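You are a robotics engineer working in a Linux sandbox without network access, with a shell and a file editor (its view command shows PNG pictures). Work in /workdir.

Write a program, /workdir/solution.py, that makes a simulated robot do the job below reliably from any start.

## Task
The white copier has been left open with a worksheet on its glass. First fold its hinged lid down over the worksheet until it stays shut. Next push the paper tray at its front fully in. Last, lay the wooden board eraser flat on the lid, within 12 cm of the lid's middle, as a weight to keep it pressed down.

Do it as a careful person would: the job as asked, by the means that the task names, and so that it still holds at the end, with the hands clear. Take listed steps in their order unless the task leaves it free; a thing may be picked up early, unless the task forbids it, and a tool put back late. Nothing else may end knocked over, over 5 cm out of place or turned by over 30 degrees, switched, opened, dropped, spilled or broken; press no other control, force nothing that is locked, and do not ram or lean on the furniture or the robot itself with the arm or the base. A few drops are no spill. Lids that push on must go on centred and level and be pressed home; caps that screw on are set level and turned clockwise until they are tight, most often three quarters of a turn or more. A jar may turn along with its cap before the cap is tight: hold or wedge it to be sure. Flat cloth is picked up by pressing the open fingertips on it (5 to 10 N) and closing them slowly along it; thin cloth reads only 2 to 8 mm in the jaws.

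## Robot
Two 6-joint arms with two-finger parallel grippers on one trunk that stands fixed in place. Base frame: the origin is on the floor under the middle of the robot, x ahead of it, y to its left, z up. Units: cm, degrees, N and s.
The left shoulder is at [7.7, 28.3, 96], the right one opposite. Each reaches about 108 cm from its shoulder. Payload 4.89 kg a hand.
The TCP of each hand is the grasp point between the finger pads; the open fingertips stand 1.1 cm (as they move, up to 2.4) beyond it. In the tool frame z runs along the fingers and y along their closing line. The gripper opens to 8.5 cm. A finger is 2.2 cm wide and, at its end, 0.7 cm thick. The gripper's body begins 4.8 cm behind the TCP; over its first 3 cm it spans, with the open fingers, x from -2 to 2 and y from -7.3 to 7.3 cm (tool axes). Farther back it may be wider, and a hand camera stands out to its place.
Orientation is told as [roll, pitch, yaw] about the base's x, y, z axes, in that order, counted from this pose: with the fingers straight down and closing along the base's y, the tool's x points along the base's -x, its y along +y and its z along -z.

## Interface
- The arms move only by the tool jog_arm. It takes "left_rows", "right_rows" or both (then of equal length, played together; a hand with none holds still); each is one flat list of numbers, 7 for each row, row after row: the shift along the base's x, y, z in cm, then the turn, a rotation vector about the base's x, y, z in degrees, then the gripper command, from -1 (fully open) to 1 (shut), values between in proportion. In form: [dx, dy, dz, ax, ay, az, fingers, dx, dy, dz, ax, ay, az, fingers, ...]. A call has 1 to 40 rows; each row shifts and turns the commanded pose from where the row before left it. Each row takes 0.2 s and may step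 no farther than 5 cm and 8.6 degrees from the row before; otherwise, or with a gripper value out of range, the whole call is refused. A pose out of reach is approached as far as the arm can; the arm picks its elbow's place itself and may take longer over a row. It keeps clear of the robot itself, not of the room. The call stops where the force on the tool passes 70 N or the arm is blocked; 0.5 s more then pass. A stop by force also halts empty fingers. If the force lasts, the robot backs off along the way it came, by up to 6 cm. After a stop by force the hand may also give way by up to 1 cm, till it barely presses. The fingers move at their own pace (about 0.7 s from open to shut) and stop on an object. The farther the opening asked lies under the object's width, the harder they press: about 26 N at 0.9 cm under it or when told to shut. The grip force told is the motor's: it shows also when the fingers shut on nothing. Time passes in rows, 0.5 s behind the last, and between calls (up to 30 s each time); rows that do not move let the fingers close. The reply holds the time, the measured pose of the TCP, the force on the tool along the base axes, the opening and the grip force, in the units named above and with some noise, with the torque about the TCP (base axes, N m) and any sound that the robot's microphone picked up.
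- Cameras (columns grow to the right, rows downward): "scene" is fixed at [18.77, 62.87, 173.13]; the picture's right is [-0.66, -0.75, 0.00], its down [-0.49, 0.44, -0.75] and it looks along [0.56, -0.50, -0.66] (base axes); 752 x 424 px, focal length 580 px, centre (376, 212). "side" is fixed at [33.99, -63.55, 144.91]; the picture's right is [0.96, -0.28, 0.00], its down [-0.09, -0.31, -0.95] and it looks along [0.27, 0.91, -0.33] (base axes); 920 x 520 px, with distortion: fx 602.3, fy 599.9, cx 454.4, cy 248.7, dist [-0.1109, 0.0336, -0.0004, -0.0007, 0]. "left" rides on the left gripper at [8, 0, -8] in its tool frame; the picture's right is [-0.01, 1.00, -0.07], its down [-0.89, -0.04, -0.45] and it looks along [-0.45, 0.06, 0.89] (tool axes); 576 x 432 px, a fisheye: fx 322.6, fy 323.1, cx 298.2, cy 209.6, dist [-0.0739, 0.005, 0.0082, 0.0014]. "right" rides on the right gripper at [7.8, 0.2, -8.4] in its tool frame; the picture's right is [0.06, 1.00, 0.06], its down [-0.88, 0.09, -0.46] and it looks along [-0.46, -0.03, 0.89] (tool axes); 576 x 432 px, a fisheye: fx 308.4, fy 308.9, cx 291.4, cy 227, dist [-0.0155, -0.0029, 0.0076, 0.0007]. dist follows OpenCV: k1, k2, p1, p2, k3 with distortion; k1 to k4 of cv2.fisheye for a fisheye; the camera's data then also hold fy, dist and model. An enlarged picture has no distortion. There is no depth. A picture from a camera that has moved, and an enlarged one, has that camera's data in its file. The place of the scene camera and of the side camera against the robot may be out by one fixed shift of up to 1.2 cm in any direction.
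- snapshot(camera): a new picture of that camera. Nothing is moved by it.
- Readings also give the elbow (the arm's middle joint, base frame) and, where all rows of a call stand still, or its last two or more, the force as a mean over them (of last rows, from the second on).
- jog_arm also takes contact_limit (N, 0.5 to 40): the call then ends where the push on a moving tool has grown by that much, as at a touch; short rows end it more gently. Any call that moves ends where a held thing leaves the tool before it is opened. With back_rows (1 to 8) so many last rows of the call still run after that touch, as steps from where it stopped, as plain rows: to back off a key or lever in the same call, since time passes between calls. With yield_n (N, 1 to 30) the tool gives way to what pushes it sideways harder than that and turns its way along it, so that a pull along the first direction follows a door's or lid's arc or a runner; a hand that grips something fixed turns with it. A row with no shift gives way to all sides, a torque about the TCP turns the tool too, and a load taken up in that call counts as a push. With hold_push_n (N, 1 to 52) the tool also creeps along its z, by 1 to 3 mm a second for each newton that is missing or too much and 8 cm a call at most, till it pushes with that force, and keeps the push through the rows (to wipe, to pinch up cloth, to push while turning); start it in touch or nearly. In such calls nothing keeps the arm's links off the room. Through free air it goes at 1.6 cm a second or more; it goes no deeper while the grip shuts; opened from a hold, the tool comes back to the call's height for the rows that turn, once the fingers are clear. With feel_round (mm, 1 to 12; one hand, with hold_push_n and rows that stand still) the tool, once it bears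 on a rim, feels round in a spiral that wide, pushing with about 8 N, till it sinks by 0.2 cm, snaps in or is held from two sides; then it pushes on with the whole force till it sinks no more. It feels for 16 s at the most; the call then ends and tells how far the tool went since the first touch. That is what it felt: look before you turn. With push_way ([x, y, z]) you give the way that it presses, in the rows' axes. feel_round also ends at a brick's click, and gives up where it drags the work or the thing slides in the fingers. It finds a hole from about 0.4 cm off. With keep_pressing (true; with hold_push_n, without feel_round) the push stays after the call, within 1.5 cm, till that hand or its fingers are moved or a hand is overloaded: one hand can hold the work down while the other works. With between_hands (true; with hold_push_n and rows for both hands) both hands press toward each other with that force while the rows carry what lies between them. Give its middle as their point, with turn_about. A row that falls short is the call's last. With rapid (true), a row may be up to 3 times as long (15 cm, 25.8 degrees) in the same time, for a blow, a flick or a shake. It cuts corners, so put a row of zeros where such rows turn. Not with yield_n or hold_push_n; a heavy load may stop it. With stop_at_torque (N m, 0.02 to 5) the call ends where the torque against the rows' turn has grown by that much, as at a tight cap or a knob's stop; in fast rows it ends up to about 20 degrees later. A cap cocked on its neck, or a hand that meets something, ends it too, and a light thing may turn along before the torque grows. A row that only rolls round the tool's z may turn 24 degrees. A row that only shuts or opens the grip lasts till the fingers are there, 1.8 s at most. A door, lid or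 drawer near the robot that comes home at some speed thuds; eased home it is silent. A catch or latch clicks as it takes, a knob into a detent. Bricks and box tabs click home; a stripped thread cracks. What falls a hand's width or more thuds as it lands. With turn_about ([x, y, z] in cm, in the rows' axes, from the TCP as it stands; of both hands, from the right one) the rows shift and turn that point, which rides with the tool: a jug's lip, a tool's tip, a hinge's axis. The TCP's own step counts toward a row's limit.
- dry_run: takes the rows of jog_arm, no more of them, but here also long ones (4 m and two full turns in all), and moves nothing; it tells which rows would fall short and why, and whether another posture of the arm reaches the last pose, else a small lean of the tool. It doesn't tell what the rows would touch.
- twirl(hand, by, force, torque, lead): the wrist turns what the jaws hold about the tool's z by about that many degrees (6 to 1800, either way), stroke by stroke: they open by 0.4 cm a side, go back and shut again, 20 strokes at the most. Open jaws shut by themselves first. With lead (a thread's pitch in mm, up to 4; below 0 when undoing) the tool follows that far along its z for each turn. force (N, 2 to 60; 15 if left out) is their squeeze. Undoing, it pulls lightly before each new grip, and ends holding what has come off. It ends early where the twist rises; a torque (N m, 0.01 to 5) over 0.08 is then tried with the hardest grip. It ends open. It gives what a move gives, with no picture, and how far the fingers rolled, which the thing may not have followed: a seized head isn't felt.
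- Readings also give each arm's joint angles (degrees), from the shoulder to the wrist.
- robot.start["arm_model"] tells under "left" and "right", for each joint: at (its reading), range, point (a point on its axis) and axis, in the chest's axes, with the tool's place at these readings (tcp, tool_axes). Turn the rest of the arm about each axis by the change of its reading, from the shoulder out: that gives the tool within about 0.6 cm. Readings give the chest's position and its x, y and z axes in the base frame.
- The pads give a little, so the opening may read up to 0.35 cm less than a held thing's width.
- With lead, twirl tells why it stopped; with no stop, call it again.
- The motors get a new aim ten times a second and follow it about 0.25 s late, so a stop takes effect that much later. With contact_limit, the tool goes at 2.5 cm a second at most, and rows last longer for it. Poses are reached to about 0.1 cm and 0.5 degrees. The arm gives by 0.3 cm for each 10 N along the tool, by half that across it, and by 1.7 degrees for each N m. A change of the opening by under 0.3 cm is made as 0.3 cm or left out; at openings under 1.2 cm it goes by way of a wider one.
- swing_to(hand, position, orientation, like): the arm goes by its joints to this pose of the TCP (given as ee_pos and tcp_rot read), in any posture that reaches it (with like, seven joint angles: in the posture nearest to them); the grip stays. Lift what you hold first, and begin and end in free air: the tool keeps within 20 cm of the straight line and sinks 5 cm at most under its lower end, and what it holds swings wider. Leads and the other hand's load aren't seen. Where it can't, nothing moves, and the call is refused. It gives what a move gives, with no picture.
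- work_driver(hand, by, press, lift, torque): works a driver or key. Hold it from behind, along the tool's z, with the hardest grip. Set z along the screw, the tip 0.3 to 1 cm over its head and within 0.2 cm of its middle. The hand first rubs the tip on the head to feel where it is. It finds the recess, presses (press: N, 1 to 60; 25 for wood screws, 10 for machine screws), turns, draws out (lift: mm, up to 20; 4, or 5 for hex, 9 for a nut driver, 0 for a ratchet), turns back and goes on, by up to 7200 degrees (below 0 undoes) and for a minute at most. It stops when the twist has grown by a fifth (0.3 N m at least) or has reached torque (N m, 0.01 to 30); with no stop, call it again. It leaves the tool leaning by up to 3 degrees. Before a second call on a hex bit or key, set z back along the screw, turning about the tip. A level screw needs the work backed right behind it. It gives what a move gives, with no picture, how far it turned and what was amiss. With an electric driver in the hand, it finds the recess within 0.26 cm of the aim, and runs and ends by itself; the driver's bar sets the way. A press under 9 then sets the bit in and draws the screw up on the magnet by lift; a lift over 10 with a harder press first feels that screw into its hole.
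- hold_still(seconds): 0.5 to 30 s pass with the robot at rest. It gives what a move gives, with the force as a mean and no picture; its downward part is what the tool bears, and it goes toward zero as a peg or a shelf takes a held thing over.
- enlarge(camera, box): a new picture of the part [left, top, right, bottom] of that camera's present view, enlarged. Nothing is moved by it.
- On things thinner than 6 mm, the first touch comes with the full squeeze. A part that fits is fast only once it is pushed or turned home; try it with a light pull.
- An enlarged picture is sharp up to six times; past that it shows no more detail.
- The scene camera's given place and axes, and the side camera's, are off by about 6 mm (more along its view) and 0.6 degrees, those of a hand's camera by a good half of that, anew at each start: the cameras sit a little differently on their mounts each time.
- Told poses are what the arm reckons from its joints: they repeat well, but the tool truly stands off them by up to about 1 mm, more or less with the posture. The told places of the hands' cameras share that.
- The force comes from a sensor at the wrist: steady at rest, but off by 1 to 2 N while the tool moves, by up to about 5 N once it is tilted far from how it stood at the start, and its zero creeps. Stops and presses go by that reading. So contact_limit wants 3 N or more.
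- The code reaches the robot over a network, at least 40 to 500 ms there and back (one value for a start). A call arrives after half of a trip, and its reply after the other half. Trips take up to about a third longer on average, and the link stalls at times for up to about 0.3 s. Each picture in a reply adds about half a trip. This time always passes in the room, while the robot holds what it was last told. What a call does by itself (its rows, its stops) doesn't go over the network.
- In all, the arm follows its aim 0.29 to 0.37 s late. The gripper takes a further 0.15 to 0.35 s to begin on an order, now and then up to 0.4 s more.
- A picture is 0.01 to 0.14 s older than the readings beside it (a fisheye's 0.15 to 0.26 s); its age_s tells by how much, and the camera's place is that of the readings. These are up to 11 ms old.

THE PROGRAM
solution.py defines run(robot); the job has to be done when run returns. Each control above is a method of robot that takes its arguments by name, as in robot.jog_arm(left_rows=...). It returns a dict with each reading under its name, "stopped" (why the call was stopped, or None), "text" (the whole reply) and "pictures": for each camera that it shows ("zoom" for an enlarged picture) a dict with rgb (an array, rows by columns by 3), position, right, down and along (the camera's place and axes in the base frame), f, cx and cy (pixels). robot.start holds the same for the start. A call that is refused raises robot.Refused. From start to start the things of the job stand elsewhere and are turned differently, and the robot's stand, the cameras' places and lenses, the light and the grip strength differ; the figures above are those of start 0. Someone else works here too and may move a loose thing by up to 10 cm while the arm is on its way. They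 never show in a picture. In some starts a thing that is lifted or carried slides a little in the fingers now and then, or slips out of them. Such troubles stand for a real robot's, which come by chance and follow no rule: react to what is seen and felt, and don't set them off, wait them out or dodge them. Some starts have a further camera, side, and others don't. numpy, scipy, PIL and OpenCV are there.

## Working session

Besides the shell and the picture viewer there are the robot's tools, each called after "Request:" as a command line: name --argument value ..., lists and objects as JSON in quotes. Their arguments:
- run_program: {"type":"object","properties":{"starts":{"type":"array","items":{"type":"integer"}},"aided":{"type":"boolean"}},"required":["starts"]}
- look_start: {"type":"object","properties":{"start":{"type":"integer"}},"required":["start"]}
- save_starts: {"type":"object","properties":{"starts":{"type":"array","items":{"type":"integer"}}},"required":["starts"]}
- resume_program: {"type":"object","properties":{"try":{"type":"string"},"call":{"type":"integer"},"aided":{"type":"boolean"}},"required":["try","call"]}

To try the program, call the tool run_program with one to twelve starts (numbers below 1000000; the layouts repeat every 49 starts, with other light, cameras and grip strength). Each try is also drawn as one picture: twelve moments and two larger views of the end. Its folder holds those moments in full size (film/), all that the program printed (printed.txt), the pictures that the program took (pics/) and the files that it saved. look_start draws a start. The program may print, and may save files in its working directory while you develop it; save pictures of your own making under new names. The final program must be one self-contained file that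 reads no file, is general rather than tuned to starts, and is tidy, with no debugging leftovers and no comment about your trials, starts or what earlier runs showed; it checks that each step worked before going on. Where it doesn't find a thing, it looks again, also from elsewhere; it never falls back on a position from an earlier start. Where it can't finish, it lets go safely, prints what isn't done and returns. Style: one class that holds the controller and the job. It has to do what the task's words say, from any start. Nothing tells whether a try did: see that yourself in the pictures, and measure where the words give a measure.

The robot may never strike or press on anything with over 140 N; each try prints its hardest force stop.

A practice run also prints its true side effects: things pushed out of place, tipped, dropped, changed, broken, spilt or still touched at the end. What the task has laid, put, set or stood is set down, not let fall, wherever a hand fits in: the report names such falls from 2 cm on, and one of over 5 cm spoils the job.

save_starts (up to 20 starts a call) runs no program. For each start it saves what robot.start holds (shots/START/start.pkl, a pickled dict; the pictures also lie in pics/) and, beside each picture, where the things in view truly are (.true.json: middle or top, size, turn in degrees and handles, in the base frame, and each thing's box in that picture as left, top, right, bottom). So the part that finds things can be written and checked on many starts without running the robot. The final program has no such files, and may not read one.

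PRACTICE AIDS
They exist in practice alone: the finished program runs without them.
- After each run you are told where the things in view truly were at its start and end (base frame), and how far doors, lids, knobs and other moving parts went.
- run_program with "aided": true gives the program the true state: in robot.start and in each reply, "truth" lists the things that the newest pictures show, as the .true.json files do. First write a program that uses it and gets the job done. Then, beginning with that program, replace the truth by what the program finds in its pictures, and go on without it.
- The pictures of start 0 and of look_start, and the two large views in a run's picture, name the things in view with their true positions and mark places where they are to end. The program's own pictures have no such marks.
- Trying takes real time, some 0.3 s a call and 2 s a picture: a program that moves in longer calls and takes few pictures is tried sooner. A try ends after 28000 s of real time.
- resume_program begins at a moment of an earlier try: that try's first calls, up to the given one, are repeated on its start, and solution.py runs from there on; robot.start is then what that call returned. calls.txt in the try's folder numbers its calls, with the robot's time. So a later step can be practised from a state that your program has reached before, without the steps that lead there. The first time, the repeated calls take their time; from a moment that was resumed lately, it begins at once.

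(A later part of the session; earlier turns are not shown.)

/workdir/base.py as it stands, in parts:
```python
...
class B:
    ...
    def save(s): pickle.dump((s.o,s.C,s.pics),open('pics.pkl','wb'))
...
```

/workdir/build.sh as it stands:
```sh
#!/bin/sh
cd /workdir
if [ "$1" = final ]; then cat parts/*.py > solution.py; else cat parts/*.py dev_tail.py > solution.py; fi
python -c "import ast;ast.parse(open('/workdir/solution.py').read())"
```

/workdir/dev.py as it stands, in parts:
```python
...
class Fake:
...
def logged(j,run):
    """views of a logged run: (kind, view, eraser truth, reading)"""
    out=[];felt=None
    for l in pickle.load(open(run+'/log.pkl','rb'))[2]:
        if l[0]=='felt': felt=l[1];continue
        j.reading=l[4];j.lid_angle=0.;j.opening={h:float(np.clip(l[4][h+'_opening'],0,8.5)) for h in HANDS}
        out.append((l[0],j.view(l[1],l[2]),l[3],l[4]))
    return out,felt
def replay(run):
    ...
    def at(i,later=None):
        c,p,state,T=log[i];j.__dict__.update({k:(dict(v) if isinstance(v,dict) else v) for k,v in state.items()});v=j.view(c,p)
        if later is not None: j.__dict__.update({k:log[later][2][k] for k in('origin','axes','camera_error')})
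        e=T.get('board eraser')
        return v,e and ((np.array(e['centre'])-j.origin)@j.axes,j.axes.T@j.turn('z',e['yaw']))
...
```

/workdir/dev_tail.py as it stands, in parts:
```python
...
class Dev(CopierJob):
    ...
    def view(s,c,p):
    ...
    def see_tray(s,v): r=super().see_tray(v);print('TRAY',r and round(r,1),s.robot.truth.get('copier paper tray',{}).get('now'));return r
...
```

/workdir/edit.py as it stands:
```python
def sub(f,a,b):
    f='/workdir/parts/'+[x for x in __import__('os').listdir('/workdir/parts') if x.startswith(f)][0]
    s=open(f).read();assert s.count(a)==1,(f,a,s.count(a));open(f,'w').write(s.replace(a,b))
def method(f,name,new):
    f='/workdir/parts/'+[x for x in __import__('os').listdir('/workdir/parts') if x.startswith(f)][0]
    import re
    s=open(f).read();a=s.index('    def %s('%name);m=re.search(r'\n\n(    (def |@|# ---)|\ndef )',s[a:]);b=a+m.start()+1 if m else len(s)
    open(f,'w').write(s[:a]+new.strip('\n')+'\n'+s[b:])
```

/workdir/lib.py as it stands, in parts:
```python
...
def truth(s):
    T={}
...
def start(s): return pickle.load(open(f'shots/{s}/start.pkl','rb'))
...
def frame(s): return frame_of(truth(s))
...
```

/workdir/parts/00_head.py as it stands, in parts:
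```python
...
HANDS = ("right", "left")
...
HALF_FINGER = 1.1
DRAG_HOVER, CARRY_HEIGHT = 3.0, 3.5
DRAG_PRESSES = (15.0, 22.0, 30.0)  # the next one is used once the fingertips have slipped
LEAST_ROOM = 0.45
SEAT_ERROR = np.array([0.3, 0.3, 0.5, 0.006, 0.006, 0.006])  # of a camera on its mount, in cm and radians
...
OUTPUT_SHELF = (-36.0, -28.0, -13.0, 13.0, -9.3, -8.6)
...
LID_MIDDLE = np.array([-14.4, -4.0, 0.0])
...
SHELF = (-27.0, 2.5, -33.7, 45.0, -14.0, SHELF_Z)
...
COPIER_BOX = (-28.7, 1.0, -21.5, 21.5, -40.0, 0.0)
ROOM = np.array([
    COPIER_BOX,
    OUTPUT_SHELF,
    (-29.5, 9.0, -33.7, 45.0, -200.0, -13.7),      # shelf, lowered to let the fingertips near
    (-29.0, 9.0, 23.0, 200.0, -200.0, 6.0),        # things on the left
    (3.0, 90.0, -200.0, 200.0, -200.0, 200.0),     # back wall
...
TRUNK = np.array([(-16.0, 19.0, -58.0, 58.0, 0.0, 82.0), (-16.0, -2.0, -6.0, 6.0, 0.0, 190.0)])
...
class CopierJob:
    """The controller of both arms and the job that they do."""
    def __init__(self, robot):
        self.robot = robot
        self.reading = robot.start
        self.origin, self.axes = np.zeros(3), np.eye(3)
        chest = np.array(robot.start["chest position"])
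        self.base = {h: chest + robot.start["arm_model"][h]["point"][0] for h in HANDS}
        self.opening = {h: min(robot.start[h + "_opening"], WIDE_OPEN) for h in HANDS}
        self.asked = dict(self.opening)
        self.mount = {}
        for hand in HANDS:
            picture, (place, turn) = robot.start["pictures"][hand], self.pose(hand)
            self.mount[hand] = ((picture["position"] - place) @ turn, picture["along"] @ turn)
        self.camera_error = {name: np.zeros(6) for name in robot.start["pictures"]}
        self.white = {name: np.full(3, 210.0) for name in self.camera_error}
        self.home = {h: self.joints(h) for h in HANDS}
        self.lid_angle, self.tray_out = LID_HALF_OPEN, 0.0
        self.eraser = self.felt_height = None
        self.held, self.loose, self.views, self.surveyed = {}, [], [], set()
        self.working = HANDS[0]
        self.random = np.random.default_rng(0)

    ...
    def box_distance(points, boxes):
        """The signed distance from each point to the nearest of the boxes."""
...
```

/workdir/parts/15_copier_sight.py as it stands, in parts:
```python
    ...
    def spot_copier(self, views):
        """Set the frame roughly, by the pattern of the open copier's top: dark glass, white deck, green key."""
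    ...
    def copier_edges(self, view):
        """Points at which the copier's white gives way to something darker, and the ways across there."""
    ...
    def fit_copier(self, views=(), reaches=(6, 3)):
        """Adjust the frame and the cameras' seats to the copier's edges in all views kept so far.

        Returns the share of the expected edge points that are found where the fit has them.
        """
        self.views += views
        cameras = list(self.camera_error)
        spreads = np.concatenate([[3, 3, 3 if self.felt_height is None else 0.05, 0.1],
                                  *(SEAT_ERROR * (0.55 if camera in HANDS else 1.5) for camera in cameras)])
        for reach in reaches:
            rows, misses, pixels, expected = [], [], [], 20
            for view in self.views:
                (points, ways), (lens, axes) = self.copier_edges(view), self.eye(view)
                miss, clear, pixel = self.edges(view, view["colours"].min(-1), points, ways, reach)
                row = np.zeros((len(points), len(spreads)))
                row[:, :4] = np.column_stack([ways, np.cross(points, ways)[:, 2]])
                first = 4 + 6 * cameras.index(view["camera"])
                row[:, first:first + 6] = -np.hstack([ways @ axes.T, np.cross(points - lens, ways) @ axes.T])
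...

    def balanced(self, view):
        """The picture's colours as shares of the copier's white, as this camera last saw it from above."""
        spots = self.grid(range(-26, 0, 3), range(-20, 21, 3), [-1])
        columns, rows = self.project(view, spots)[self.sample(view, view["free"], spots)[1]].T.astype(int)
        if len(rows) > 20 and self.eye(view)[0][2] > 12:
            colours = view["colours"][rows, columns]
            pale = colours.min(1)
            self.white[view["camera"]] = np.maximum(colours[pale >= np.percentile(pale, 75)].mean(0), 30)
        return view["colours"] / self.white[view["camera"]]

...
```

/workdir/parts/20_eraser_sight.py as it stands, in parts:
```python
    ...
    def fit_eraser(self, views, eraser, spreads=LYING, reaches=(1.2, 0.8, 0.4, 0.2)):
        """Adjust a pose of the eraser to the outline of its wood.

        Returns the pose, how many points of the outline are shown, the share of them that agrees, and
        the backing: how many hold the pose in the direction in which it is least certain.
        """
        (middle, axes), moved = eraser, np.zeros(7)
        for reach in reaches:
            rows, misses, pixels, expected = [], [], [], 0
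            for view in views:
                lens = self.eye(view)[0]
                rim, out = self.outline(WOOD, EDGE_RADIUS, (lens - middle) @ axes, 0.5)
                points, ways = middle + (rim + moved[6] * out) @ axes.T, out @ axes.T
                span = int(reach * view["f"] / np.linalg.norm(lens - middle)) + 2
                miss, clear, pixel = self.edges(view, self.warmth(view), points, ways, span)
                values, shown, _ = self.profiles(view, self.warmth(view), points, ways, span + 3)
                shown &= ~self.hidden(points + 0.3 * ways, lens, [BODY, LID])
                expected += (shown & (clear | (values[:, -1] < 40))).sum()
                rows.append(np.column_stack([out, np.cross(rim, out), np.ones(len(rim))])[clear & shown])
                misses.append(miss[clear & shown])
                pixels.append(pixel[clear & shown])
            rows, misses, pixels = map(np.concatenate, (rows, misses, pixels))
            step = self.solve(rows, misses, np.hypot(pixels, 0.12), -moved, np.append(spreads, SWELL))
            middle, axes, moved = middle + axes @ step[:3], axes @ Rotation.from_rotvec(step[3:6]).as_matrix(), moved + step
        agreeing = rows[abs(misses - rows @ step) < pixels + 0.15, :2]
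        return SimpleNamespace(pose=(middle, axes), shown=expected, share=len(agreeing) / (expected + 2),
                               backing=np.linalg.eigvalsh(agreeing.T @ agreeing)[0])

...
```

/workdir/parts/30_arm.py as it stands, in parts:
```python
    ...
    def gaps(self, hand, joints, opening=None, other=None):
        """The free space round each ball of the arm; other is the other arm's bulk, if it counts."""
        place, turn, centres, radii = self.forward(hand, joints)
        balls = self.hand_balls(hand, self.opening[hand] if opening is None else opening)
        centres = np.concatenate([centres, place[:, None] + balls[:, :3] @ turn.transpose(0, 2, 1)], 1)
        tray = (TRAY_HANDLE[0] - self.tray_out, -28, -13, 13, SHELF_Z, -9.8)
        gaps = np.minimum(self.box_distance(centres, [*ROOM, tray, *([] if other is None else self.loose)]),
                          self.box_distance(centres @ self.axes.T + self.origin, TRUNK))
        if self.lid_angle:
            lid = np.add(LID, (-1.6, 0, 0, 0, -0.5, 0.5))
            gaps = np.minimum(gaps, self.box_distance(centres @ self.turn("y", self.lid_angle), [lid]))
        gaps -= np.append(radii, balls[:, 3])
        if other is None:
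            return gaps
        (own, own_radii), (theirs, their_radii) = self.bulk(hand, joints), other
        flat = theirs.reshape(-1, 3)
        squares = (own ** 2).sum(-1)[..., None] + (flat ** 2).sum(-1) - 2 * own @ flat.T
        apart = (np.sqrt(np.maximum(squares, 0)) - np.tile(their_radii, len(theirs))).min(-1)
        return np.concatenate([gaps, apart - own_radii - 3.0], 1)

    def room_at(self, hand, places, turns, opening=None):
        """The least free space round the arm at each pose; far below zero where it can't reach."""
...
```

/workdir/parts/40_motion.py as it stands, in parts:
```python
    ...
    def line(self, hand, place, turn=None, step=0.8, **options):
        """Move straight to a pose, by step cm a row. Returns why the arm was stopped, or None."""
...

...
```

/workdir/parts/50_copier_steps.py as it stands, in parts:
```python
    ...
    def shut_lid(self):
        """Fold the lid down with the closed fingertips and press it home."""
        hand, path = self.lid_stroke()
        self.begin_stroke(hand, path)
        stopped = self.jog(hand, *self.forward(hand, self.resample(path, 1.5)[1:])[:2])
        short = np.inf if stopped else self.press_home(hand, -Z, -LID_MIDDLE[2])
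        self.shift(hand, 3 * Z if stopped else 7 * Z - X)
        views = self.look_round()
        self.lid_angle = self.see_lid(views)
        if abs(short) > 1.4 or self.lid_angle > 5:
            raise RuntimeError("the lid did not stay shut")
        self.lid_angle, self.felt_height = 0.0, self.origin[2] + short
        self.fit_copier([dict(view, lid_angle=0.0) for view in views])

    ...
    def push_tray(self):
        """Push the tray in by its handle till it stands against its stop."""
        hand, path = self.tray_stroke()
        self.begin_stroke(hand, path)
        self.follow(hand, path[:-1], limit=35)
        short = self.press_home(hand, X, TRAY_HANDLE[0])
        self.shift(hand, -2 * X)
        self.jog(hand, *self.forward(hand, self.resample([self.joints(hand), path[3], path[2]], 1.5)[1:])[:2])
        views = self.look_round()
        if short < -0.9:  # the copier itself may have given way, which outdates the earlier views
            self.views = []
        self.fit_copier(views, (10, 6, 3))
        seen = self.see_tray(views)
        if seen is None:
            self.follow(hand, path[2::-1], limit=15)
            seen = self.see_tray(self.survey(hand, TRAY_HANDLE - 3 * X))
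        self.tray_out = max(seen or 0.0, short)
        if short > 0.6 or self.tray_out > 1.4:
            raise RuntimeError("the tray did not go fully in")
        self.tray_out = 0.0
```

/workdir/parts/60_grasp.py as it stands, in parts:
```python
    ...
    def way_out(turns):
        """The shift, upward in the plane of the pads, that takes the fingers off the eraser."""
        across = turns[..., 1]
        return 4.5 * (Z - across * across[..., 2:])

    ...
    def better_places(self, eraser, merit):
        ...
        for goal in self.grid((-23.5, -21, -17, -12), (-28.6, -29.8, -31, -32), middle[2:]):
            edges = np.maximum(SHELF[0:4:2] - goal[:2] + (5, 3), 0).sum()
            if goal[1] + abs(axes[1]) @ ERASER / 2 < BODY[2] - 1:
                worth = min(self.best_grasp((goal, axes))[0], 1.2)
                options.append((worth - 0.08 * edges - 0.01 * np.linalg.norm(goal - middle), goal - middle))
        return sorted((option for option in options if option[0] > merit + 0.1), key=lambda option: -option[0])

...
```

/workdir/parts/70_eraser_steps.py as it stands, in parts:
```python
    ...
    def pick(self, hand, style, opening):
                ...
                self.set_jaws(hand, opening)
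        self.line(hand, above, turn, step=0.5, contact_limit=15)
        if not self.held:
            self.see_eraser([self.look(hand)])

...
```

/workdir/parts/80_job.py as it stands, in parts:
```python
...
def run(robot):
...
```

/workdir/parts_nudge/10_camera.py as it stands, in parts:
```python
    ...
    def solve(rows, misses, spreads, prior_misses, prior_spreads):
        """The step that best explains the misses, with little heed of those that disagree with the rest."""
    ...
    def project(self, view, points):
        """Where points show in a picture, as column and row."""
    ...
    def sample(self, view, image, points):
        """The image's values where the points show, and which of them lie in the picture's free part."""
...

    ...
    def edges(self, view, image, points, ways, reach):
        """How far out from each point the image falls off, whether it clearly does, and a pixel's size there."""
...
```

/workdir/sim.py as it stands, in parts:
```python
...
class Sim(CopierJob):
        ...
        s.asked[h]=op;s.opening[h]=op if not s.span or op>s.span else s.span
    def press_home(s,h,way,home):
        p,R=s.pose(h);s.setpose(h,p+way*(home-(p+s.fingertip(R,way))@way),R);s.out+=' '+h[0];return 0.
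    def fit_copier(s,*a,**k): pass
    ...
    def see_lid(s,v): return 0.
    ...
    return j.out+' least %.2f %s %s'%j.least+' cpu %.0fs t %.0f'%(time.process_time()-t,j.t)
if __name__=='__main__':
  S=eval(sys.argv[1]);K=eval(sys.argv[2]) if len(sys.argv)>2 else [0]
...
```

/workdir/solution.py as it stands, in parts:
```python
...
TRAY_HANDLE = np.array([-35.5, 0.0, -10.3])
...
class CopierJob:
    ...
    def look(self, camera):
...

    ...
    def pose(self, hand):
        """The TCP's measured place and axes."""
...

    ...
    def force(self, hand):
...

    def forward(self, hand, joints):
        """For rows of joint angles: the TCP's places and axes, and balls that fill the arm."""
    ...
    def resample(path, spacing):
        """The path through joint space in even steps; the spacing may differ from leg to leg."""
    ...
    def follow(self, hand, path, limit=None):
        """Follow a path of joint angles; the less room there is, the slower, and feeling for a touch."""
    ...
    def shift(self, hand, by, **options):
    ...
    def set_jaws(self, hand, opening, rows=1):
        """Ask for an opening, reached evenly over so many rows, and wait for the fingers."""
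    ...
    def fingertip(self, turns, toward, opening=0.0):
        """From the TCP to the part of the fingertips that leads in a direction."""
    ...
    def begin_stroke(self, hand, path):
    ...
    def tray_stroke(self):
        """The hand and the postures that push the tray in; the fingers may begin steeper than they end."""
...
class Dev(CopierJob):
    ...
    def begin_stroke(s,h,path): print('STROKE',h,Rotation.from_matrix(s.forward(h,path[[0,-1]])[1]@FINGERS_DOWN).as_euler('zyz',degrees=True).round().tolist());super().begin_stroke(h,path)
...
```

```bash
cd /workdir && for d in runs/01[789]_* runs/02[1345]_*; do echo -n "${d##*start}:$(grep -E ' 35( |$)' $d/printed.txt | grep 'gap.* 35' | tail -1 | sed 's/.*F \[ *\([-0-9.]*\).*/\1/') "; done; echo; grep COPIER runs/025_start64/printed.txt
cat > probe3.py <<'EOF'

def probe(s):
    hand,path=s.tray_stroke();s.begin_stroke(hand,path);s.reading=s.robot.hold_still(seconds=.5);f0=s.force(hand)
    s.follow(hand,path[:-2],limit=35);p0,R=s.pose(hand)
    def short(): p,R=s.pose(hand);return TRAY_HANDLE[0]-(p+s.fingertip(R,X))[0]
    s.shift(hand,(short()-2.4)*X)
    s.look('scene');c0=np.array(s.robot.truth['copier lid']['pivot'])
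    for i in range(16):
        s.reading=s.robot.jog_arm(**{hand+'_rows':[*(s.axes@X*.15),0,0,0,1]*2+[0,0,0,0,0,0,1]*2})
        s.look('scene');s.look(hand);T=s.robot.truth
        print('PROBE short %.2f F %.1f tray %.2f copier %.2f'%(short(),(s.force(hand)-f0)[0],T['copier paper tray']['now'],((T['copier lid']['pivot']-c0)@s.axes)[0]),'heard' in s.reading['text'] and s.reading['text'].split('heard')[1][:12])
        if (s.force(hand)-f0)[0]<-45: break
    s.shift(hand,-8*X)
Dev.push_tray=probe
Dev.lay_eraser=lambda s:None
EOF
./build.sh; cat probe3.py >> solution.py
```

```text
0:-0.2 1:-3.8 5:-1. 10:-5. 11:-3.2 13:-2.7 15:-3.2 16:-4.1 18:-3.6 3:-0.2 4:-1.8 6:1.6 7:-4.2 19:-2.5 23:-0.7 24:-1.3 25:-3.2 26:-1.4 27:-7.3 28:-3.6 29:0.9 30:-7.4 32:-0.6 20:-1.2 24:-1.4 29:-0.3 30:-7.3 32:-0.6 54:-2.4 59:-4.2 61:-2.4 72:-4.7 9:-1.2 31:-2.4 33:-2.8 34:-4.5 35:-3.2 51:-2.7 57:-6.1 62:-2.7 63:-1.4 66:-1.6 70:-10.2 71:-3.5 72:-4.1 34:-4.6 70:-9.5 71:-4. 72:-4.8 49:-1.1 50:0.2 52:-1.3 53:-4.5 55:-0.6 56:-1.5 58:-2.3 60:-4.6 64:-16.4 65:-7.7 67:-6.7 73:1. 
COPIER share 0.91 [86.66 31.78 91.95] 43.82  0.6s
COPIER share 0.89 [86.62 31.94 91.95] 43.85  0.3s
COPIER share 0.55 [86.9  32.2  91.95] 44.44  0.2s
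COPIER share 0.60 [87.35 32.27 91.95] 43.53  0.2s
```

Request:
run_program --starts '[64,65]' --aided true

```text
start 64: the program ran to its end; ended at 116 s after 80 calls; force stops 0; side effects: none; picture: runs/026_start64/film.png
truly, at the start (base frame, cm): copier lid middle [82.5, 22.1, 102.4], turned to 50.0 degrees (shut 0.0, open 80.0); copier paper tray middle [64.3, 10.5, 80.7], slid to 11.75 (shut 0.0, open 22.0); board eraser middle [90.5, -3.3, 81.4], turned 12.0 degrees
truly, at the end (base frame, cm): copier lid middle [80.6, 19.7, 91.0], turned to -0.0 degrees (shut 0.0, open 80.0); copier paper tray middle [74.1, 19.6, 80.7], slid to 0.0 (shut 0.0, open 22.0); board eraser middle [90.5, -3.3, 81.4], turned 12.0 degrees
truly, parts that move: copier lid turns from 0 (shut) to 80 (open) degrees: 50 at the start, -0 to 50 on the way, -0 at the end; copier paper tray slides from 0 (shut) to 220 (open) mm: 117.5 at the start, -0 to 117.5 on the way, 0 at the end; copier power key slides from 0 (shut) to 3 (open) mm: -0 at the start, -0 to -0 on the way, -0 at the end; copier copy key slides from 0 (shut) to 3 (open) mm: -0 at the start, -0 to -0 on the way, -0 at the end

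start 65: the program ran to its end; ended at 108 s after 81 calls; force stops 0; side effects: none; picture: runs/026_start65/film.png
truly, at the start (base frame, cm): copier lid middle [92.8, -25.3, 101.9], turned to 48.3 degrees (shut 0.0, open 80.0); copier paper tray middle [75.0, -20.0, 80.6], slid to 9.03 (shut 0.0, open 22.0); board eraser middle [90.0, -51.0, 81.3], turned -30.0 degrees
truly, at the end (base frame, cm): copier lid middle [90.0, -25.7, 90.9], turned to -0.0 degrees (shut 0.0, open 80.0); copier paper tray middle [85.5, -21.0, 80.6], slid to 0.0 (shut 0.0, open 22.0); board eraser middle [90.0, -51.0, 81.3], turned -30.0 degrees
truly, parts that move: copier lid turns from 0 (shut) to 80 (open) degrees: 48.3 at the start, -0 to 48.3 on the way, -0 at the end; copier paper tray slides from 0 (shut) to 220 (open) mm: 90.3 at the start, -0 to 90.3 on the way, 0 at the end; copier power key slides from 0 (shut) to 3 (open) mm: -0 at the start, -0 to -0 on the way, -0 at the end; copier copy key slides from 0 (shut) to 3 (open) mm: -0 at the start, -0 to -0 on the way, -0 at the end
```

```bash
cd /workdir && ./build.sh; for s in 64 65; do grep -E "PROBE|CRASH|Error" runs/026_start$s/printed.txt; echo; done
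```

```text
PROBE short 2.08 F -15.8 tray 2.60 copier 0.00 False
PROBE short 1.84 F -15.9 tray 2.34 copier 0.00 False
PROBE short 1.52 F -15.6 tray 2.04 copier 0.00 False
PROBE short 1.24 F -15.4 tray 1.76 copier 0.00 False
PROBE short 0.94 F -15.6 tray 1.44 copier 0.00 False
PROBE short 0.58 F -14.8 tray 1.07 copier 0.00 False
PROBE short 0.29 F -15.3 tray 0.82 copier 0.00 False
PROBE short 0.04 F -15.6 tray 0.55 copier 0.00 False
PROBE short -0.29 F -15.7 tray 0.23 copier 0.00 False
PROBE short -0.50 F -16.9 tray -0.00 copier 0.00 : thud
PROBE short -0.63 F -22.4 tray -0.00 copier 0.14 False
PROBE short -0.82 F -24.7 tray -0.00 copier 0.28 False
PROBE short -1.52 F -15.1 tray -0.00 copier 0.92 False
PROBE short -1.74 F -15.8 tray -0.00 copier 1.14 False
PROBE short -1.97 F -19.3 tray -0.00 copier 1.43 False
PROBE short -2.18 F -20.7 tray -0.00 copier 1.64 False

PROBE short 2.09 F -5.7 tray 2.35 copier 0.00 False
PROBE short 1.81 F -5.4 tray 2.05 copier 0.00 False
PROBE short 1.46 F -5.6 tray 1.72 copier 0.00 False
PROBE short 1.19 F -5.8 tray 1.43 copier 0.00 False
PROBE short 0.86 F -5.6 tray 1.08 copier 0.00 False
PROBE short 0.53 F -5.7 tray 0.79 copier 0.00 False
PROBE short 0.29 F -5.8 tray 0.52 copier 0.00 False
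PROBE short -0.06 F -5.7 tray 0.17 copier 0.00 False
PROBE short -0.24 F -8.9 tray -0.00 copier 0.00 False
PROBE short -0.25 F -17.4 tray -0.00 copier 0.00 False
PROBE short -0.32 F -25.2 tray -0.00 copier 0.10 False
PROBE short -0.51 F -26.6 tray -0.00 copier 0.30 False
PROBE short -0.74 F -29.4 tray -0.00 copier 0.50 False
PROBE short -1.62 F -11.6 tray -0.00 copier 1.45 False
PROBE short -1.64 F -21.6 tray -0.00 copier 1.45 False
PROBE short -1.83 F -22.3 tray -0.00 copier 1.56 False
```

```bash
cd /workdir && python - <<'EOF'
import glob,re,numpy as np
R={};Ld={}
for d in sorted(glob.glob('runs/01[789]_*')+glob.glob('runs/02[01345]_*')):
    L=open(d+'/printed.txt').read().split('\n')
    F=lambda l: np.array(re.search(r' F \[([^]]*)\]',l)[1].split(),float)
    a=[i for i,l in enumerate(L) if re.search(r'gap \S+ 35',l)];s=[i for i,l in enumerate(L) if l.startswith('SHORT')]
    if a and len(s)>1:
        R[int(d.split('start')[1])]=round(float((F(L[s[1]+1])-F(L[a[-1]]))[0]),1)
        b=[i for i,l in enumerate(L) if re.search(r'gap \S+ 12',l)][0]
        Ld[int(d.split('start')[1])]=round(float((F(L[b-1])-F(L[s[0]+1]))[2]),1)
print(sorted(R.items(),key=lambda kv:kv[1]));v=np.log(np.maximum(list(R.values()),.3));print(len(v),np.exp(v.mean()),v.std())
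print(sorted(Ld.values()))
EOF
```

```text
[(55, 1.1), (50, 1.3), (23, 1.4), (73, 1.4), (6, 1.6), (7, 1.6), (54, 1.6), (56, 1.6), (25, 1.7), (32, 1.7), (0, 1.9), (70, 1.9), (11, 2.0), (18, 2.0), (53, 2.0), (60, 2.0), (3, 2.1), (4, 2.1), (29, 2.1), (52, 2.1), (51, 2.2), (49, 2.2), (24, 2.3), (26, 2.3), (34, 2.3), (1, 2.4), (61, 2.4), (66, 2.4), (20, 2.5), (62, 2.5), (16, 2.6), (19, 2.6), (9, 2.6), (31, 2.6), (35, 2.6), (59, 2.7), (15, 3.0), (28, 3.1), (5, 3.2), (10, 3.2), (33, 3.2), (58, 3.3), (13, 3.5), (67, 3.5), (30, 3.7), (72, 4.3), (63, 4.7), (71, 4.7), (65, 4.7), (57, 7.3), (27, 7.5), (64, 15.3)]
52 2.5590243303499425 0.46470768361090137
[1.1, 1.1, 1.3, 1.3, 1.3, 1.4, 1.6, 1.7, 1.7, 1.8, 1.9, 2.0, 2.0, 2.2, 2.2, 2.5, 2.5, 2.5, 2.6, 2.6, 2.6, 2.7, 2.8, 2.9, 2.9, 3.1, 3.1, 3.4, 3.5, 3.5, 3.5, 3.8, 3.9, 3.9, 4.2, 4.3, 4.5, 4.5, 5.2, 5.3, 5.8, 6.0, 6.6, 6.9, 7.1, 7.6, 7.8, 7.8, 9.6, 10.6, 13.3, 13.8]
```

```bash
cd /workdir && cat > p6.py <<'EOF'
from dev import *
np.set_printoptions(precision=2,suppress=True,linewidth=200)
j,at,log=replay('025_start64')
print([(i,l[0]) for i,l in enumerate(log)])
for i in (8,12,16,18):
    s=log[i][2];print(i,s['origin'],{k:(v*(1,1,1,57,57,57)).round(2).tolist() for k,v in s['camera_error'].items()})
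ims=[]
for i in range(12,18):
    v,_=at(i,18);p,w=j.copier_edges(v);miss,clear,pix=j.edges(v,v['colours'].min(-1),p,w,3);free=j.sample(v,v['free'],p)[1]
    print(i,v['camera'],free.sum(),clear.sum(),np.median(abs(miss[clear])) if clear.any() else 0)
    im=v['rgb'].copy()
    for q,c in zip(j.project(v,p)[free],clear[free]): cv2.circle(im,q.round().astype(int).tolist(),1,(0,255,0) if c else (255,0,0),-1)
    ims.append(cv2.resize(im,(640,420)))
from PIL import Image
Image.fromarray(np.vstack([np.hstack(ims[:3]),np.hstack(ims[3:])])).save('v/a.png')
EOF
python p6.py
```

```text
[(0, 'scene'), (1, 'right'), (2, 'left'), (3, 'side'), (4, 'scene'), (5, 'right'), (6, 'left'), (7, 'side'), (8, 'scene'), (9, 'right'), (10, 'left'), (11, 'side'), (12, 'scene'), (13, 'right'), (14, 'left'), (15, 'side'), (16, 'right'), (17, 'right'), (18, 'right'), (19, 'right'), (20, 'right'), (21, 'right'), (22, 'right'), (23, 'right'), (24, 'right'), (25, 'right'), (26, 'right')]
8 [86.66 31.78 91.95] {'scene': [0.17, 0.02, -0.17, -0.17, 0.58, 0.14], 'right': [0.07, 0.12, 0.16, -0.17, -0.01, -0.24], 'left': [-0.07, -0.13, 0.58, 0.31, -0.04, -0.04], 'side': [-0.05, 0.09, 0.27, 0.07, 0.1, 0.13]}
12 [86.62 31.94 91.95] {'scene': [0.34, -0.04, 0.05, -0.15, 0.48, 0.21], 'right': [0.13, 0.12, 0.16, -0.15, 0.06, -0.26], 'left': [0.04, -0.31, 0.63, 0.19, 0.01, -0.03], 'side': [-0.06, 0.08, 0.43, 0.08, 0.08, 0.11]}
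16 [86.9  32.2  91.95] {'scene': [0.18, 0.08, 0.06, -0.2, 0.53, -0.24], 'right': [-0.06, -0.04, 0.03, 0.01, -0.05, 0.04], 'left': [0.07, -0.11, 0.25, 0.21, 0.17, 0.05], 'side': [0.0, 0.0, -0.0, -0.0, 0.0, -0.0]}
18 [87.35 32.27 91.95] {'scene': [0.21, -0.02, 0.09, -0.1, 0.73, 0.11], 'right': [-0.1, -0.01, 0.2, 0.01, -0.0, -0.06], 'left': [0.09, -0.1, 0.28, 0.19, 0.21, 0.03], 'side': [0.0, 0.0, -0.0, -0.01, 0.01, 0.01]}
12 scene 44 42 0.06591212078436975
13 right 44 10 0.0770761390756649
14 left 20 20 0.0650379894432237
15 side 12 5 0.0
16 right 4 4 0.009512752773978932
17 right 28 23 0.018300962887110212
```

View /workdir/v/a.png

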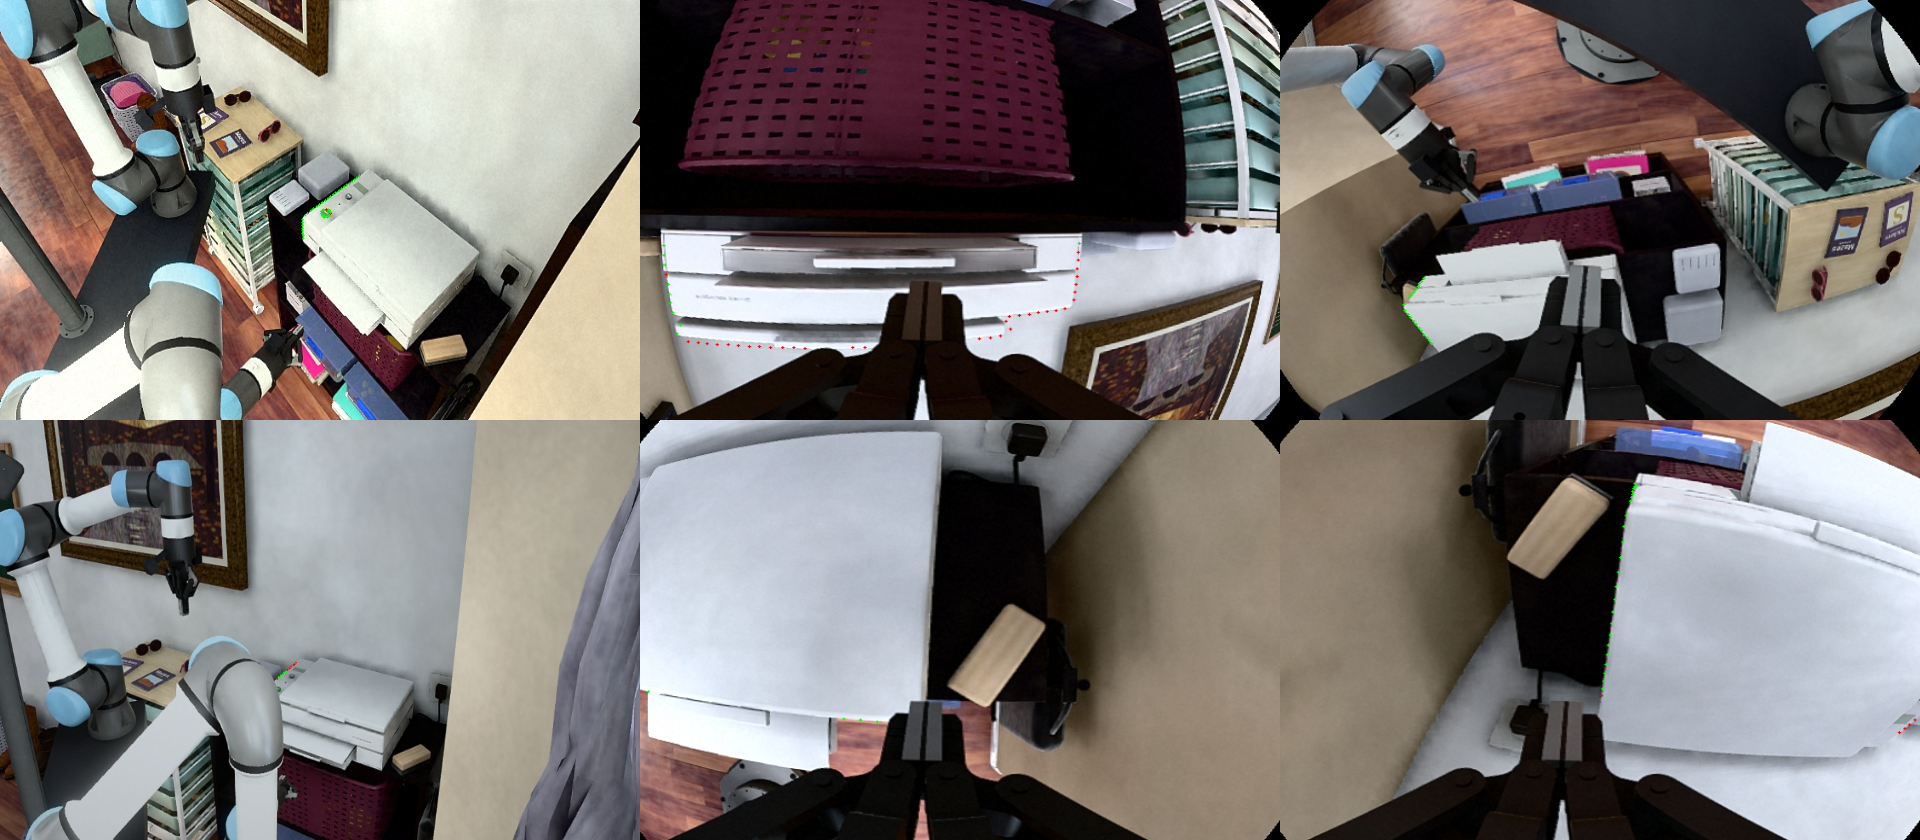

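```bash
cd /workdir && cat > /tmp/e6.py <<'EOF'
import sys; sys.path.insert(0,'/workdir')
from edit import *
method('40','press_home','''
    def press_home(self, hand, way, home, limits, enough):
        """Press along a way, with rising force limits, till it gives no more or has gone far enough.

        Returns how far short of home the fingertips stand.
        """
        def short():
            place, turn = self.pose(hand)
            return home - (place + self.fingertip(turn, way)) @ way

        self.shift(hand, (short() + 2.2) * way, step=0.12, contact_limit=limits[0])
        for limit in limits[1:]:
            before = short()
            if before < enough:
                break
            self.shift(hand, (max(before, 0) + 0.2 + limit / 25) * way, step=0.12, contact_limit=limit)
            if short() < 0.6 and before - short() < 0.15:
                break
        return short()
''')
sub('50','self.press_home(hand, -Z, -LID_MIDDLE[2])','self.press_home(hand, -Z, -LID_MIDDLE[2], (12, 20, 30, 40), -np.inf)')
sub('50','self.press_home(hand, X, TRAY_HANDLE[0])','self.press_home(hand, X, TRAY_HANDLE[0], (7, 15, 24, 35), -0.1)')
sub('50','''        if short < -0.9:  # the copier itself may have given way, which outdates the earlier views
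            self.views = []
        self.fit_copier(views, (10, 6, 3))
''','''        if short < -1.0:
            short += self.refit_copier(views)
        else:
            self.fit_copier(views)
''')
sub('15','''        spreads = np.concatenate([[3, 3, 3 if self.felt_height is None else 0.05, 0.1],
                                  *(SEAT_ERROR * (0.55 if camera in HANDS else 1.5) for camera in cameras)])
''','''        seats, doubt = self.known_seats
        spreads = np.concatenate([[3, 3, 3 if self.felt_height is None else 0.05, 0.1],
                                  *(doubt * SEAT_ERROR * (0.55 if camera in HANDS else 1.5) for camera in cameras)])
''')
sub('15','''            step = self.solve(rows, misses, np.hypot(pixels, 0.12),
                              -np.concatenate([[0, 0, lower, 0], *self.camera_error.values()]), spreads)
''','''            drift = np.concatenate(list(self.camera_error.values())) - seats
            step = self.solve(rows, misses, np.hypot(pixels, 0.12), -np.append([0, 0, lower, 0], drift), spreads)
''')
sub('15','''    def balanced(self''','''    def refit_copier(self, views):
        """Fit the frame to new views alone, for a copier that has given way. Returns how far back it went."""
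        before, self.views = self.origin, []
        self.known_seats = np.concatenate(list(self.camera_error.values())), 0.3
        self.fit_copier(views, (20, 14, 10, 6, 3))
        slide = (self.origin - before) @ self.axes[:, 0]
        self.room = self.room - (slide, slide, 0, 0, 0, 0)
        return slide

    def balanced(self''')
sub('00','''        self.white =''','''        self.known_seats, self.room = (0.0, 1.0), ROOM
        self.white =''')
sub('00','''    COPIER_BOX,
    OUTPUT_SHELF,
''','')
sub('30','''        gaps = np.minimum(self.box_distance(centres, [*ROOM, tray, *([] if other is None else self.loose)]),
                          self.box_distance(centres @ self.axes.T + self.origin, TRUNK))
''','''        boxes = [COPIER_BOX, OUTPUT_SHELF, tray, *self.room, *([] if other is None else self.loose)]
        gaps = np.minimum(self.box_distance(centres, boxes),
                          self.box_distance(centres @ self.axes.T + self.origin, TRUNK))
''')
sub('70','''        self.line(hand, above, turn, step=0.5, contact_limit=15)
''','''        if self.held and self.room_at(hand, place + CLEARANCE * Z, turn)[0] > LEAST_ROOM:
            above = place + CLEARANCE * Z
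        self.line(hand, above, turn, step=0.5, contact_limit=15)
''')
sub('60','return 4.5 * (Z','return CLEARANCE * (Z')
sub('00','DRAG_HOVER, CARRY_HEIGHT = 3.0, 3.5','CLEARANCE, DRAG_HOVER, CARRY_HEIGHT = 4.5, 3.0, 3.5')
sub('60','''            edges = np.maximum(SHELF[0:4:2] - goal[:2] + (5, 3), 0).sum()
''','''            near_edge = np.maximum(SHELF[0:4:2] - goal[:2] + (5, 3), 0) @ (0.08, 0.2)
''')
sub('60','worth - 0.08 * edges -','worth - near_edge -')
EOF
python /tmp/e6.py; sed -i 's/def press_home(s,h,way,home):/def press_home(s,h,way,home,*a):/' sim.py; ./build.sh; df -h . | tail -1; du -sh shots runs; cat lib.py | head -30
```

```text
/dev/vda        252G  4.5G   77G   6% /
202M	shots
2.9G	runs
import json,glob,pickle,os,sys
import numpy as np,cv2
from mont import mont
def truth(s):
    T={}
    for f in glob.glob(f'shots/{s}/pics/*.true.json'):
        for t in json.load(open(f))['things']: T[t['name']]=t
    return T
def start(s): return pickle.load(open(f'shots/{s}/start.pkl','rb'))
def Rz(a): c,s=np.cos(a),np.sin(a); return np.array([[c,-s,0],[s,c,0],[0,0,1.]])
def frame_of(T):
    l=T['copier lid'];tr=T['copier paper tray']
    o=np.array(l['pivot']); d=o-np.array(tr['handles'][0])
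    return o,np.arctan2(d[1],d[0])
def frame(s): return frame_of(truth(s))
def project(c,P):
    P=np.asarray(P,float)-c['position']
    x=P@c['right'];y=P@c['down'];z=P@c['along']
    m=c.get('model');fy=c.get('fy',c['f'])
    if m=='fisheye':
        r=np.hypot(x,y)+1e-12;t=np.arctan2(r,z);k=c['dist']
        td=t*(1+k[0]*t**2+k[1]*t**4+k[2]*t**6+k[3]*t**8)
        a=x/r*td;b=y/r*td
    else:
        a=x/z;b=y/z
        if m=='radial':
            k1,k2,p1,p2,k3=c['dist'];r2=a*a+b*b;g=1+k1*r2+k2*r2**2+k3*r2**3
            a,b=a*g+2*p1*a*b+p2*(r2+2*a*a),b*g+p1*(r2+2*b*b)+2*p2*a*b
    return np.stack([c['f']*a+c['cx'],fy*b+c['cy']],-1)
def ortho(c,o,yaw,org,du,dv,w,h):
```

Request:
save_starts --starts '[4900,4952,5003,5054,5105,5156,5207,5258,5309,5360,5411,5462,5513,5564,5615,5666,5717,490001,490053,490105]'

```text
shots/4900: start.pkl, pics/000_scene.true.json, pics/000_right.true.json, pics/000_left.true.json, pics/000_side.true.json
shots/4952: start.pkl, pics/000_scene.true.json, pics/000_right.true.json, pics/000_left.true.json, pics/000_side.true.json
shots/5003: start.pkl, pics/000_scene.true.json, pics/000_right.true.json, pics/000_left.true.json, pics/000_side.true.json
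shots/5054: start.pkl, pics/000_scene.true.json, pics/000_right.true.json, pics/000_left.true.json, pics/000_side.true.json
shots/5105: start.pkl, pics/000_scene.true.json, pics/000_right.true.json, pics/000_left.true.json, pics/000_side.true.json
shots/5156: start.pkl, pics/000_scene.true.json, pics/000_right.true.json, pics/000_left.true.json, pics/000_side.true.json
shots/5207: start.pkl, pics/000_scene.true.json, pics/000_right.true.json, pics/000_left.true.json, pics/000_side.true.json
shots/5258: start.pkl, pics/000_scene.true.json, pics/000_right.true.json, pics/000_left.true.json, pics/000_side.true.json
shots/5309: start.pkl, pics/000_scene.true.json, pics/000_right.true.json, pics/000_left.true.json, pics/000_side.true.json
shots/5360: start.pkl, pics/000_scene.true.json, pics/000_right.true.json, pics/000_left.true.json, pics/000_side.true.json
shots/5411: start.pkl, pics/000_scene.true.json, pics/000_right.true.json, pics/000_left.true.json, pics/000_side.true.json
shots/5462: start.pkl, pics/000_scene.true.json, pics/000_right.true.json, pics/000_left.true.json, pics/000_side.true.json
shots/5513: start.pkl, pics/000_scene.true.json, pics/000_right.true.json, pics/000_left.true.json, pics/000_side.true.json
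shots/5564: start.pkl, pics/000_scene.true.json, pics/000_right.true.json, pics/000_left.true.json, pics/000_side.true.json
shots/5615: start.pkl, pics/000_scene.true.json, pics/000_right.true.json, pics/000_left.true.json, pics/000_side.true.json
shots/5666: start.pkl, pics/000_scene.true.json, pics/000_right.true.json, pics/000_left.true.json, pics/000_side.true.json
shots/5717: start.pkl, pics/000_scene.true.json, pics/000_right.true.json, pics/000_left.true.json, pics/000_side.true.json
shots/490001: start.pkl, pics/000_scene.true.json, pics/000_right.true.json, pics/000_left.true.json, pics/000_side.true.json
shots/490053: start.pkl, pics/000_scene.true.json, pics/000_right.true.json, pics/000_left.true.json, pics/000_side.true.json
shots/490105: start.pkl, pics/000_scene.true.json, pics/000_right.true.json, pics/000_left.true.json, pics/000_side.true.json
```

```bash
cd /workdir && python - <<'EOF'
from dev import *
np.set_printoptions(precision=1,suppress=True,linewidth=200)
for s in sorted(int(x) for x in os.listdir('shots') if x.isdigit() and int(x)>100):
    T=truth(s);e=T.get('board eraser');o,y=frame(s);o0,y0=frame(s%49)
    j=CopierJob(Fake(start(s)));V=[j.view(c,p) for c,p in start(s)['pictures'].items() if c!='side'];j.spot_copier(V);sh=j.fit_copier(V,(12,12,8,4,3))
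    print(s,s%49,o-o0,'%.1f'%np.degrees(y-y0),T['copier lid']['now'],T['copier paper tray']['now'],e and (e['tilt'],e['size']),T['copier']['size'] if 'copier' in T else '','| no side: %.2f'%sh,j.origin-o,j.see_lid(V))
EOF
```

```text
4900 0 [0. 0. 0.] 0.0 50.0 9.38 (0, [11.0, 4.6, 3.4])  | no side: 0.88 [-0.4  0.3 -0.4] 51.0
4952 3 [0. 0. 0.] 0.0 54.5 10.0 (0, [11.0, 4.6, 3.4])  | no side: 0.89 [-0.1  0.1 -0.1] 54.0
5003 5 [0. 0. 0.] 0.0 55.7 9.51 (0, [11.0, 4.6, 3.4])  | no side: 0.84 [-0.1 -0.2 -0.1] 55.5
5054 7 [0. 0. 0.] 0.0 53.8 8.59 (0, [11.0, 4.6, 3.4])  | no side: 0.81 [-0.1  0.6  0.2] 51.0
5105 9 [0. 0. 0.] 0.0 47.8 11.47 (0, [11.0, 4.6, 3.4])  | no side: 0.86 [ 0.6 -0.4 -0.1] 48.0
5156 11 [0. 0. 0.] 0.0 50.0 11.63 (0, [11.0, 4.6, 3.4])  | no side: 0.82 [ 0.3  0.2 -0.2] 49.5
5207 13 [0. 0. 0.] 0.0 53.7 9.49 (0, [11.0, 4.6, 3.4])  | no side: 0.83 [-0.1 -0.3  0.2] 54.0
5258 15 [0. 0. 0.] 0.0 50.0 11.75 (0, [11.0, 4.6, 3.4])  | no side: 0.87 [ 0.3  0.1 -0.1] 49.5
5309 17 [0. 0. 0.] 0.0 43.9 8.87 (0, [11.0, 4.6, 3.4])  | no side: 0.86 [-0.3 -0.1  0. ] 43.5
5360 19 [0. 0. 0.] 0.0 55.7 8.66 (0, [11.0, 4.6, 3.4])  | no side: 0.88 [-0.1 -0.2 -0.2] 55.5
5411 21 [0. 0. 0.] 0.0 47.6 10.0 (0, [11.0, 4.6, 3.4])  | no side: 0.86 [ 0.3 -0.1 -0. ] 48.0
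5462 23 [0. 0. 0.] 0.0 51.9 9.05 (0, [11.0, 4.6, 3.4])  | no side: 0.85 [0.1 0.  0.2] 34.5
5513 25 [0. 0. 0.] 0.0 44.1 10.55 (0, [11.0, 4.6, 3.4])  | no side: 0.86 [0.2 0.1 0.6] 43.5
5564 27 [0. 0. 0.] 0.0 54.8 10.98 (0, [11.0, 4.6, 3.4])  | no side: 0.86 [-0.1  0.3  0.2] 55.5
5615 29 [0. 0. 0.] 0.0 45.0 8.64 (0, [11.0, 4.6, 3.4])  | no side: 0.79 [ 0.2 -0.   0. ] 45.0
5666 31 [0. 0. 0.] 0.0 46.1 8.53 (0, [11.0, 4.6, 3.4])  | no side: 0.86 [ 0.1 -0.4 -0. ] 46.5
5717 33 [0. 0. 0.] 0.0 44.3 11.69 (0, [11.0, 4.6, 3.4])  | no side: 0.85 [-0.1  0.2 -0.2] 43.5
490001 1 [0. 0. 0.] 0.0 52.5 10.0 (0, [11.0, 4.6, 3.4])  | no side: 0.85 [0.  0.1 0.4] 52.5
490053 4 [0. 0. 0.] 0.0 50.0 8.43 (0, [11.0, 4.6, 3.4])  | no side: 0.84 [-0.1 -0.   0.1] 46.5
490105 7 [0. 0. 0.] 0.0 53.8 8.59 (0, [11.0, 4.6, 3.4])  | no side: 0.87 [ 0.4  0.  -0.2] 54.0
```

```bash
cd /workdir && cat > p7.py <<'EOF'
from dev import *
from multiprocessing import Pool
np.set_printoptions(precision=1,suppress=True,linewidth=200)
def one(run):
    s=int(run.split('start')[1]);T=truth(s%49);o,y=frame(s%49);out=[]
    for drop in ('','side'):
        j,at,log=replay(run);V=[at(i)[0] for i in range(8)];V=[v for v in V if v['camera']!=drop]
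        j.camera_error={c:np.zeros(6) for c in j.camera_error if c!=drop};j.views=[]
        j.spot_copier(V);sh=j.fit_copier(V,(12,12,8,4,3));a=j.see_lid(V)
        for v in V: v['lid_angle']=a
        t=j.see_tray(V)
        st=(j.origin,j.axes,j.camera_error);V2=[at(i)[0] for i in range(8,12)];j.origin,j.axes,j.camera_error=st
        out+=[sh,np.linalg.norm(j.origin-o),a-T['copier lid']['now'],99 if t is None else t-T['copier paper tray']['now'],j.see_lid([v for v in V2 if v['camera']!=drop])]
    return run,np.array(out)
if __name__=='__main__':
    runs={int(r.split('start')[1]):r[5:] for r in sorted(glob.glob('runs/01[789]_*')+glob.glob('runs/02[01345]_*'))}
    with Pool(2) as p: R=p.map(one,list(runs.values()))
    A=np.array([r[1] for r in R]);print(len(A),'min',A.min(0).round(2).tolist(),'max',A.max(0).round(2).tolist())
    for r,a in R:
        if abs(a[[2,7]]).max()>3 or abs(a[[3,8]]).max()>1 or a[[4,9]].max()>2: print(r,a)
EOF
OMP_NUM_THREADS=1 python p7.py
```

```text
52 min [0.8, 0.06, -3.5, -0.23, 0.0, 0.85, 0.07, -3.5, -0.23, 0.0] max [0.95, 0.63, 1.0, 0.29, 1.5, 0.94, 0.64, 1.0, 0.21, 1.5]
023_start35 [ 0.9  0.5 -3.5 -0.1  0.   0.9  0.6 -3.5  0.1  0. ]
```

```bash
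cd /workdir && cat > probe4.py <<'EOF'

_run=run
def run(robot):
    robot.start['pictures'].pop('side',None);_run(robot)
def ph(s,hand,way,home,*a):
    r=CopierJob.press_home(s,hand,way,home,*a)
    if way[0]>.5 and s.origin[1]>0:
        p=s.pose(hand)[0];s.shift(hand,3*X,step=.15);r-=(s.pose(hand)[0]-p)[0];print('FAULT shove')
    print('SHORT %.2f'%r);return r
Dev.press_home=ph
def fo(s,hand,path,limit=None):
    if s.held and not hasattr(s,'dropped'):
        s.dropped=1;path=s.resample(path,1.);P,R=s.forward(hand,path)[:2];E=P+R@s.held[hand][0]
        k=np.argmax(E[:,1]>-15) if s.origin[1]>0 else np.argmax(E[:,2]>0)
        CopierJob.follow(s,hand,path[:k+1],limit);print('FAULT drop at',E[k]);s.set_jaws(hand,6.5);s.set_jaws(hand,0.);return 'left the tool'
    return CopierJob.follow(s,hand,path,limit)
Dev.follow=fo
EOF
./build.sh; cat probe4.py >> solution.py
```

```text
(no output)
```

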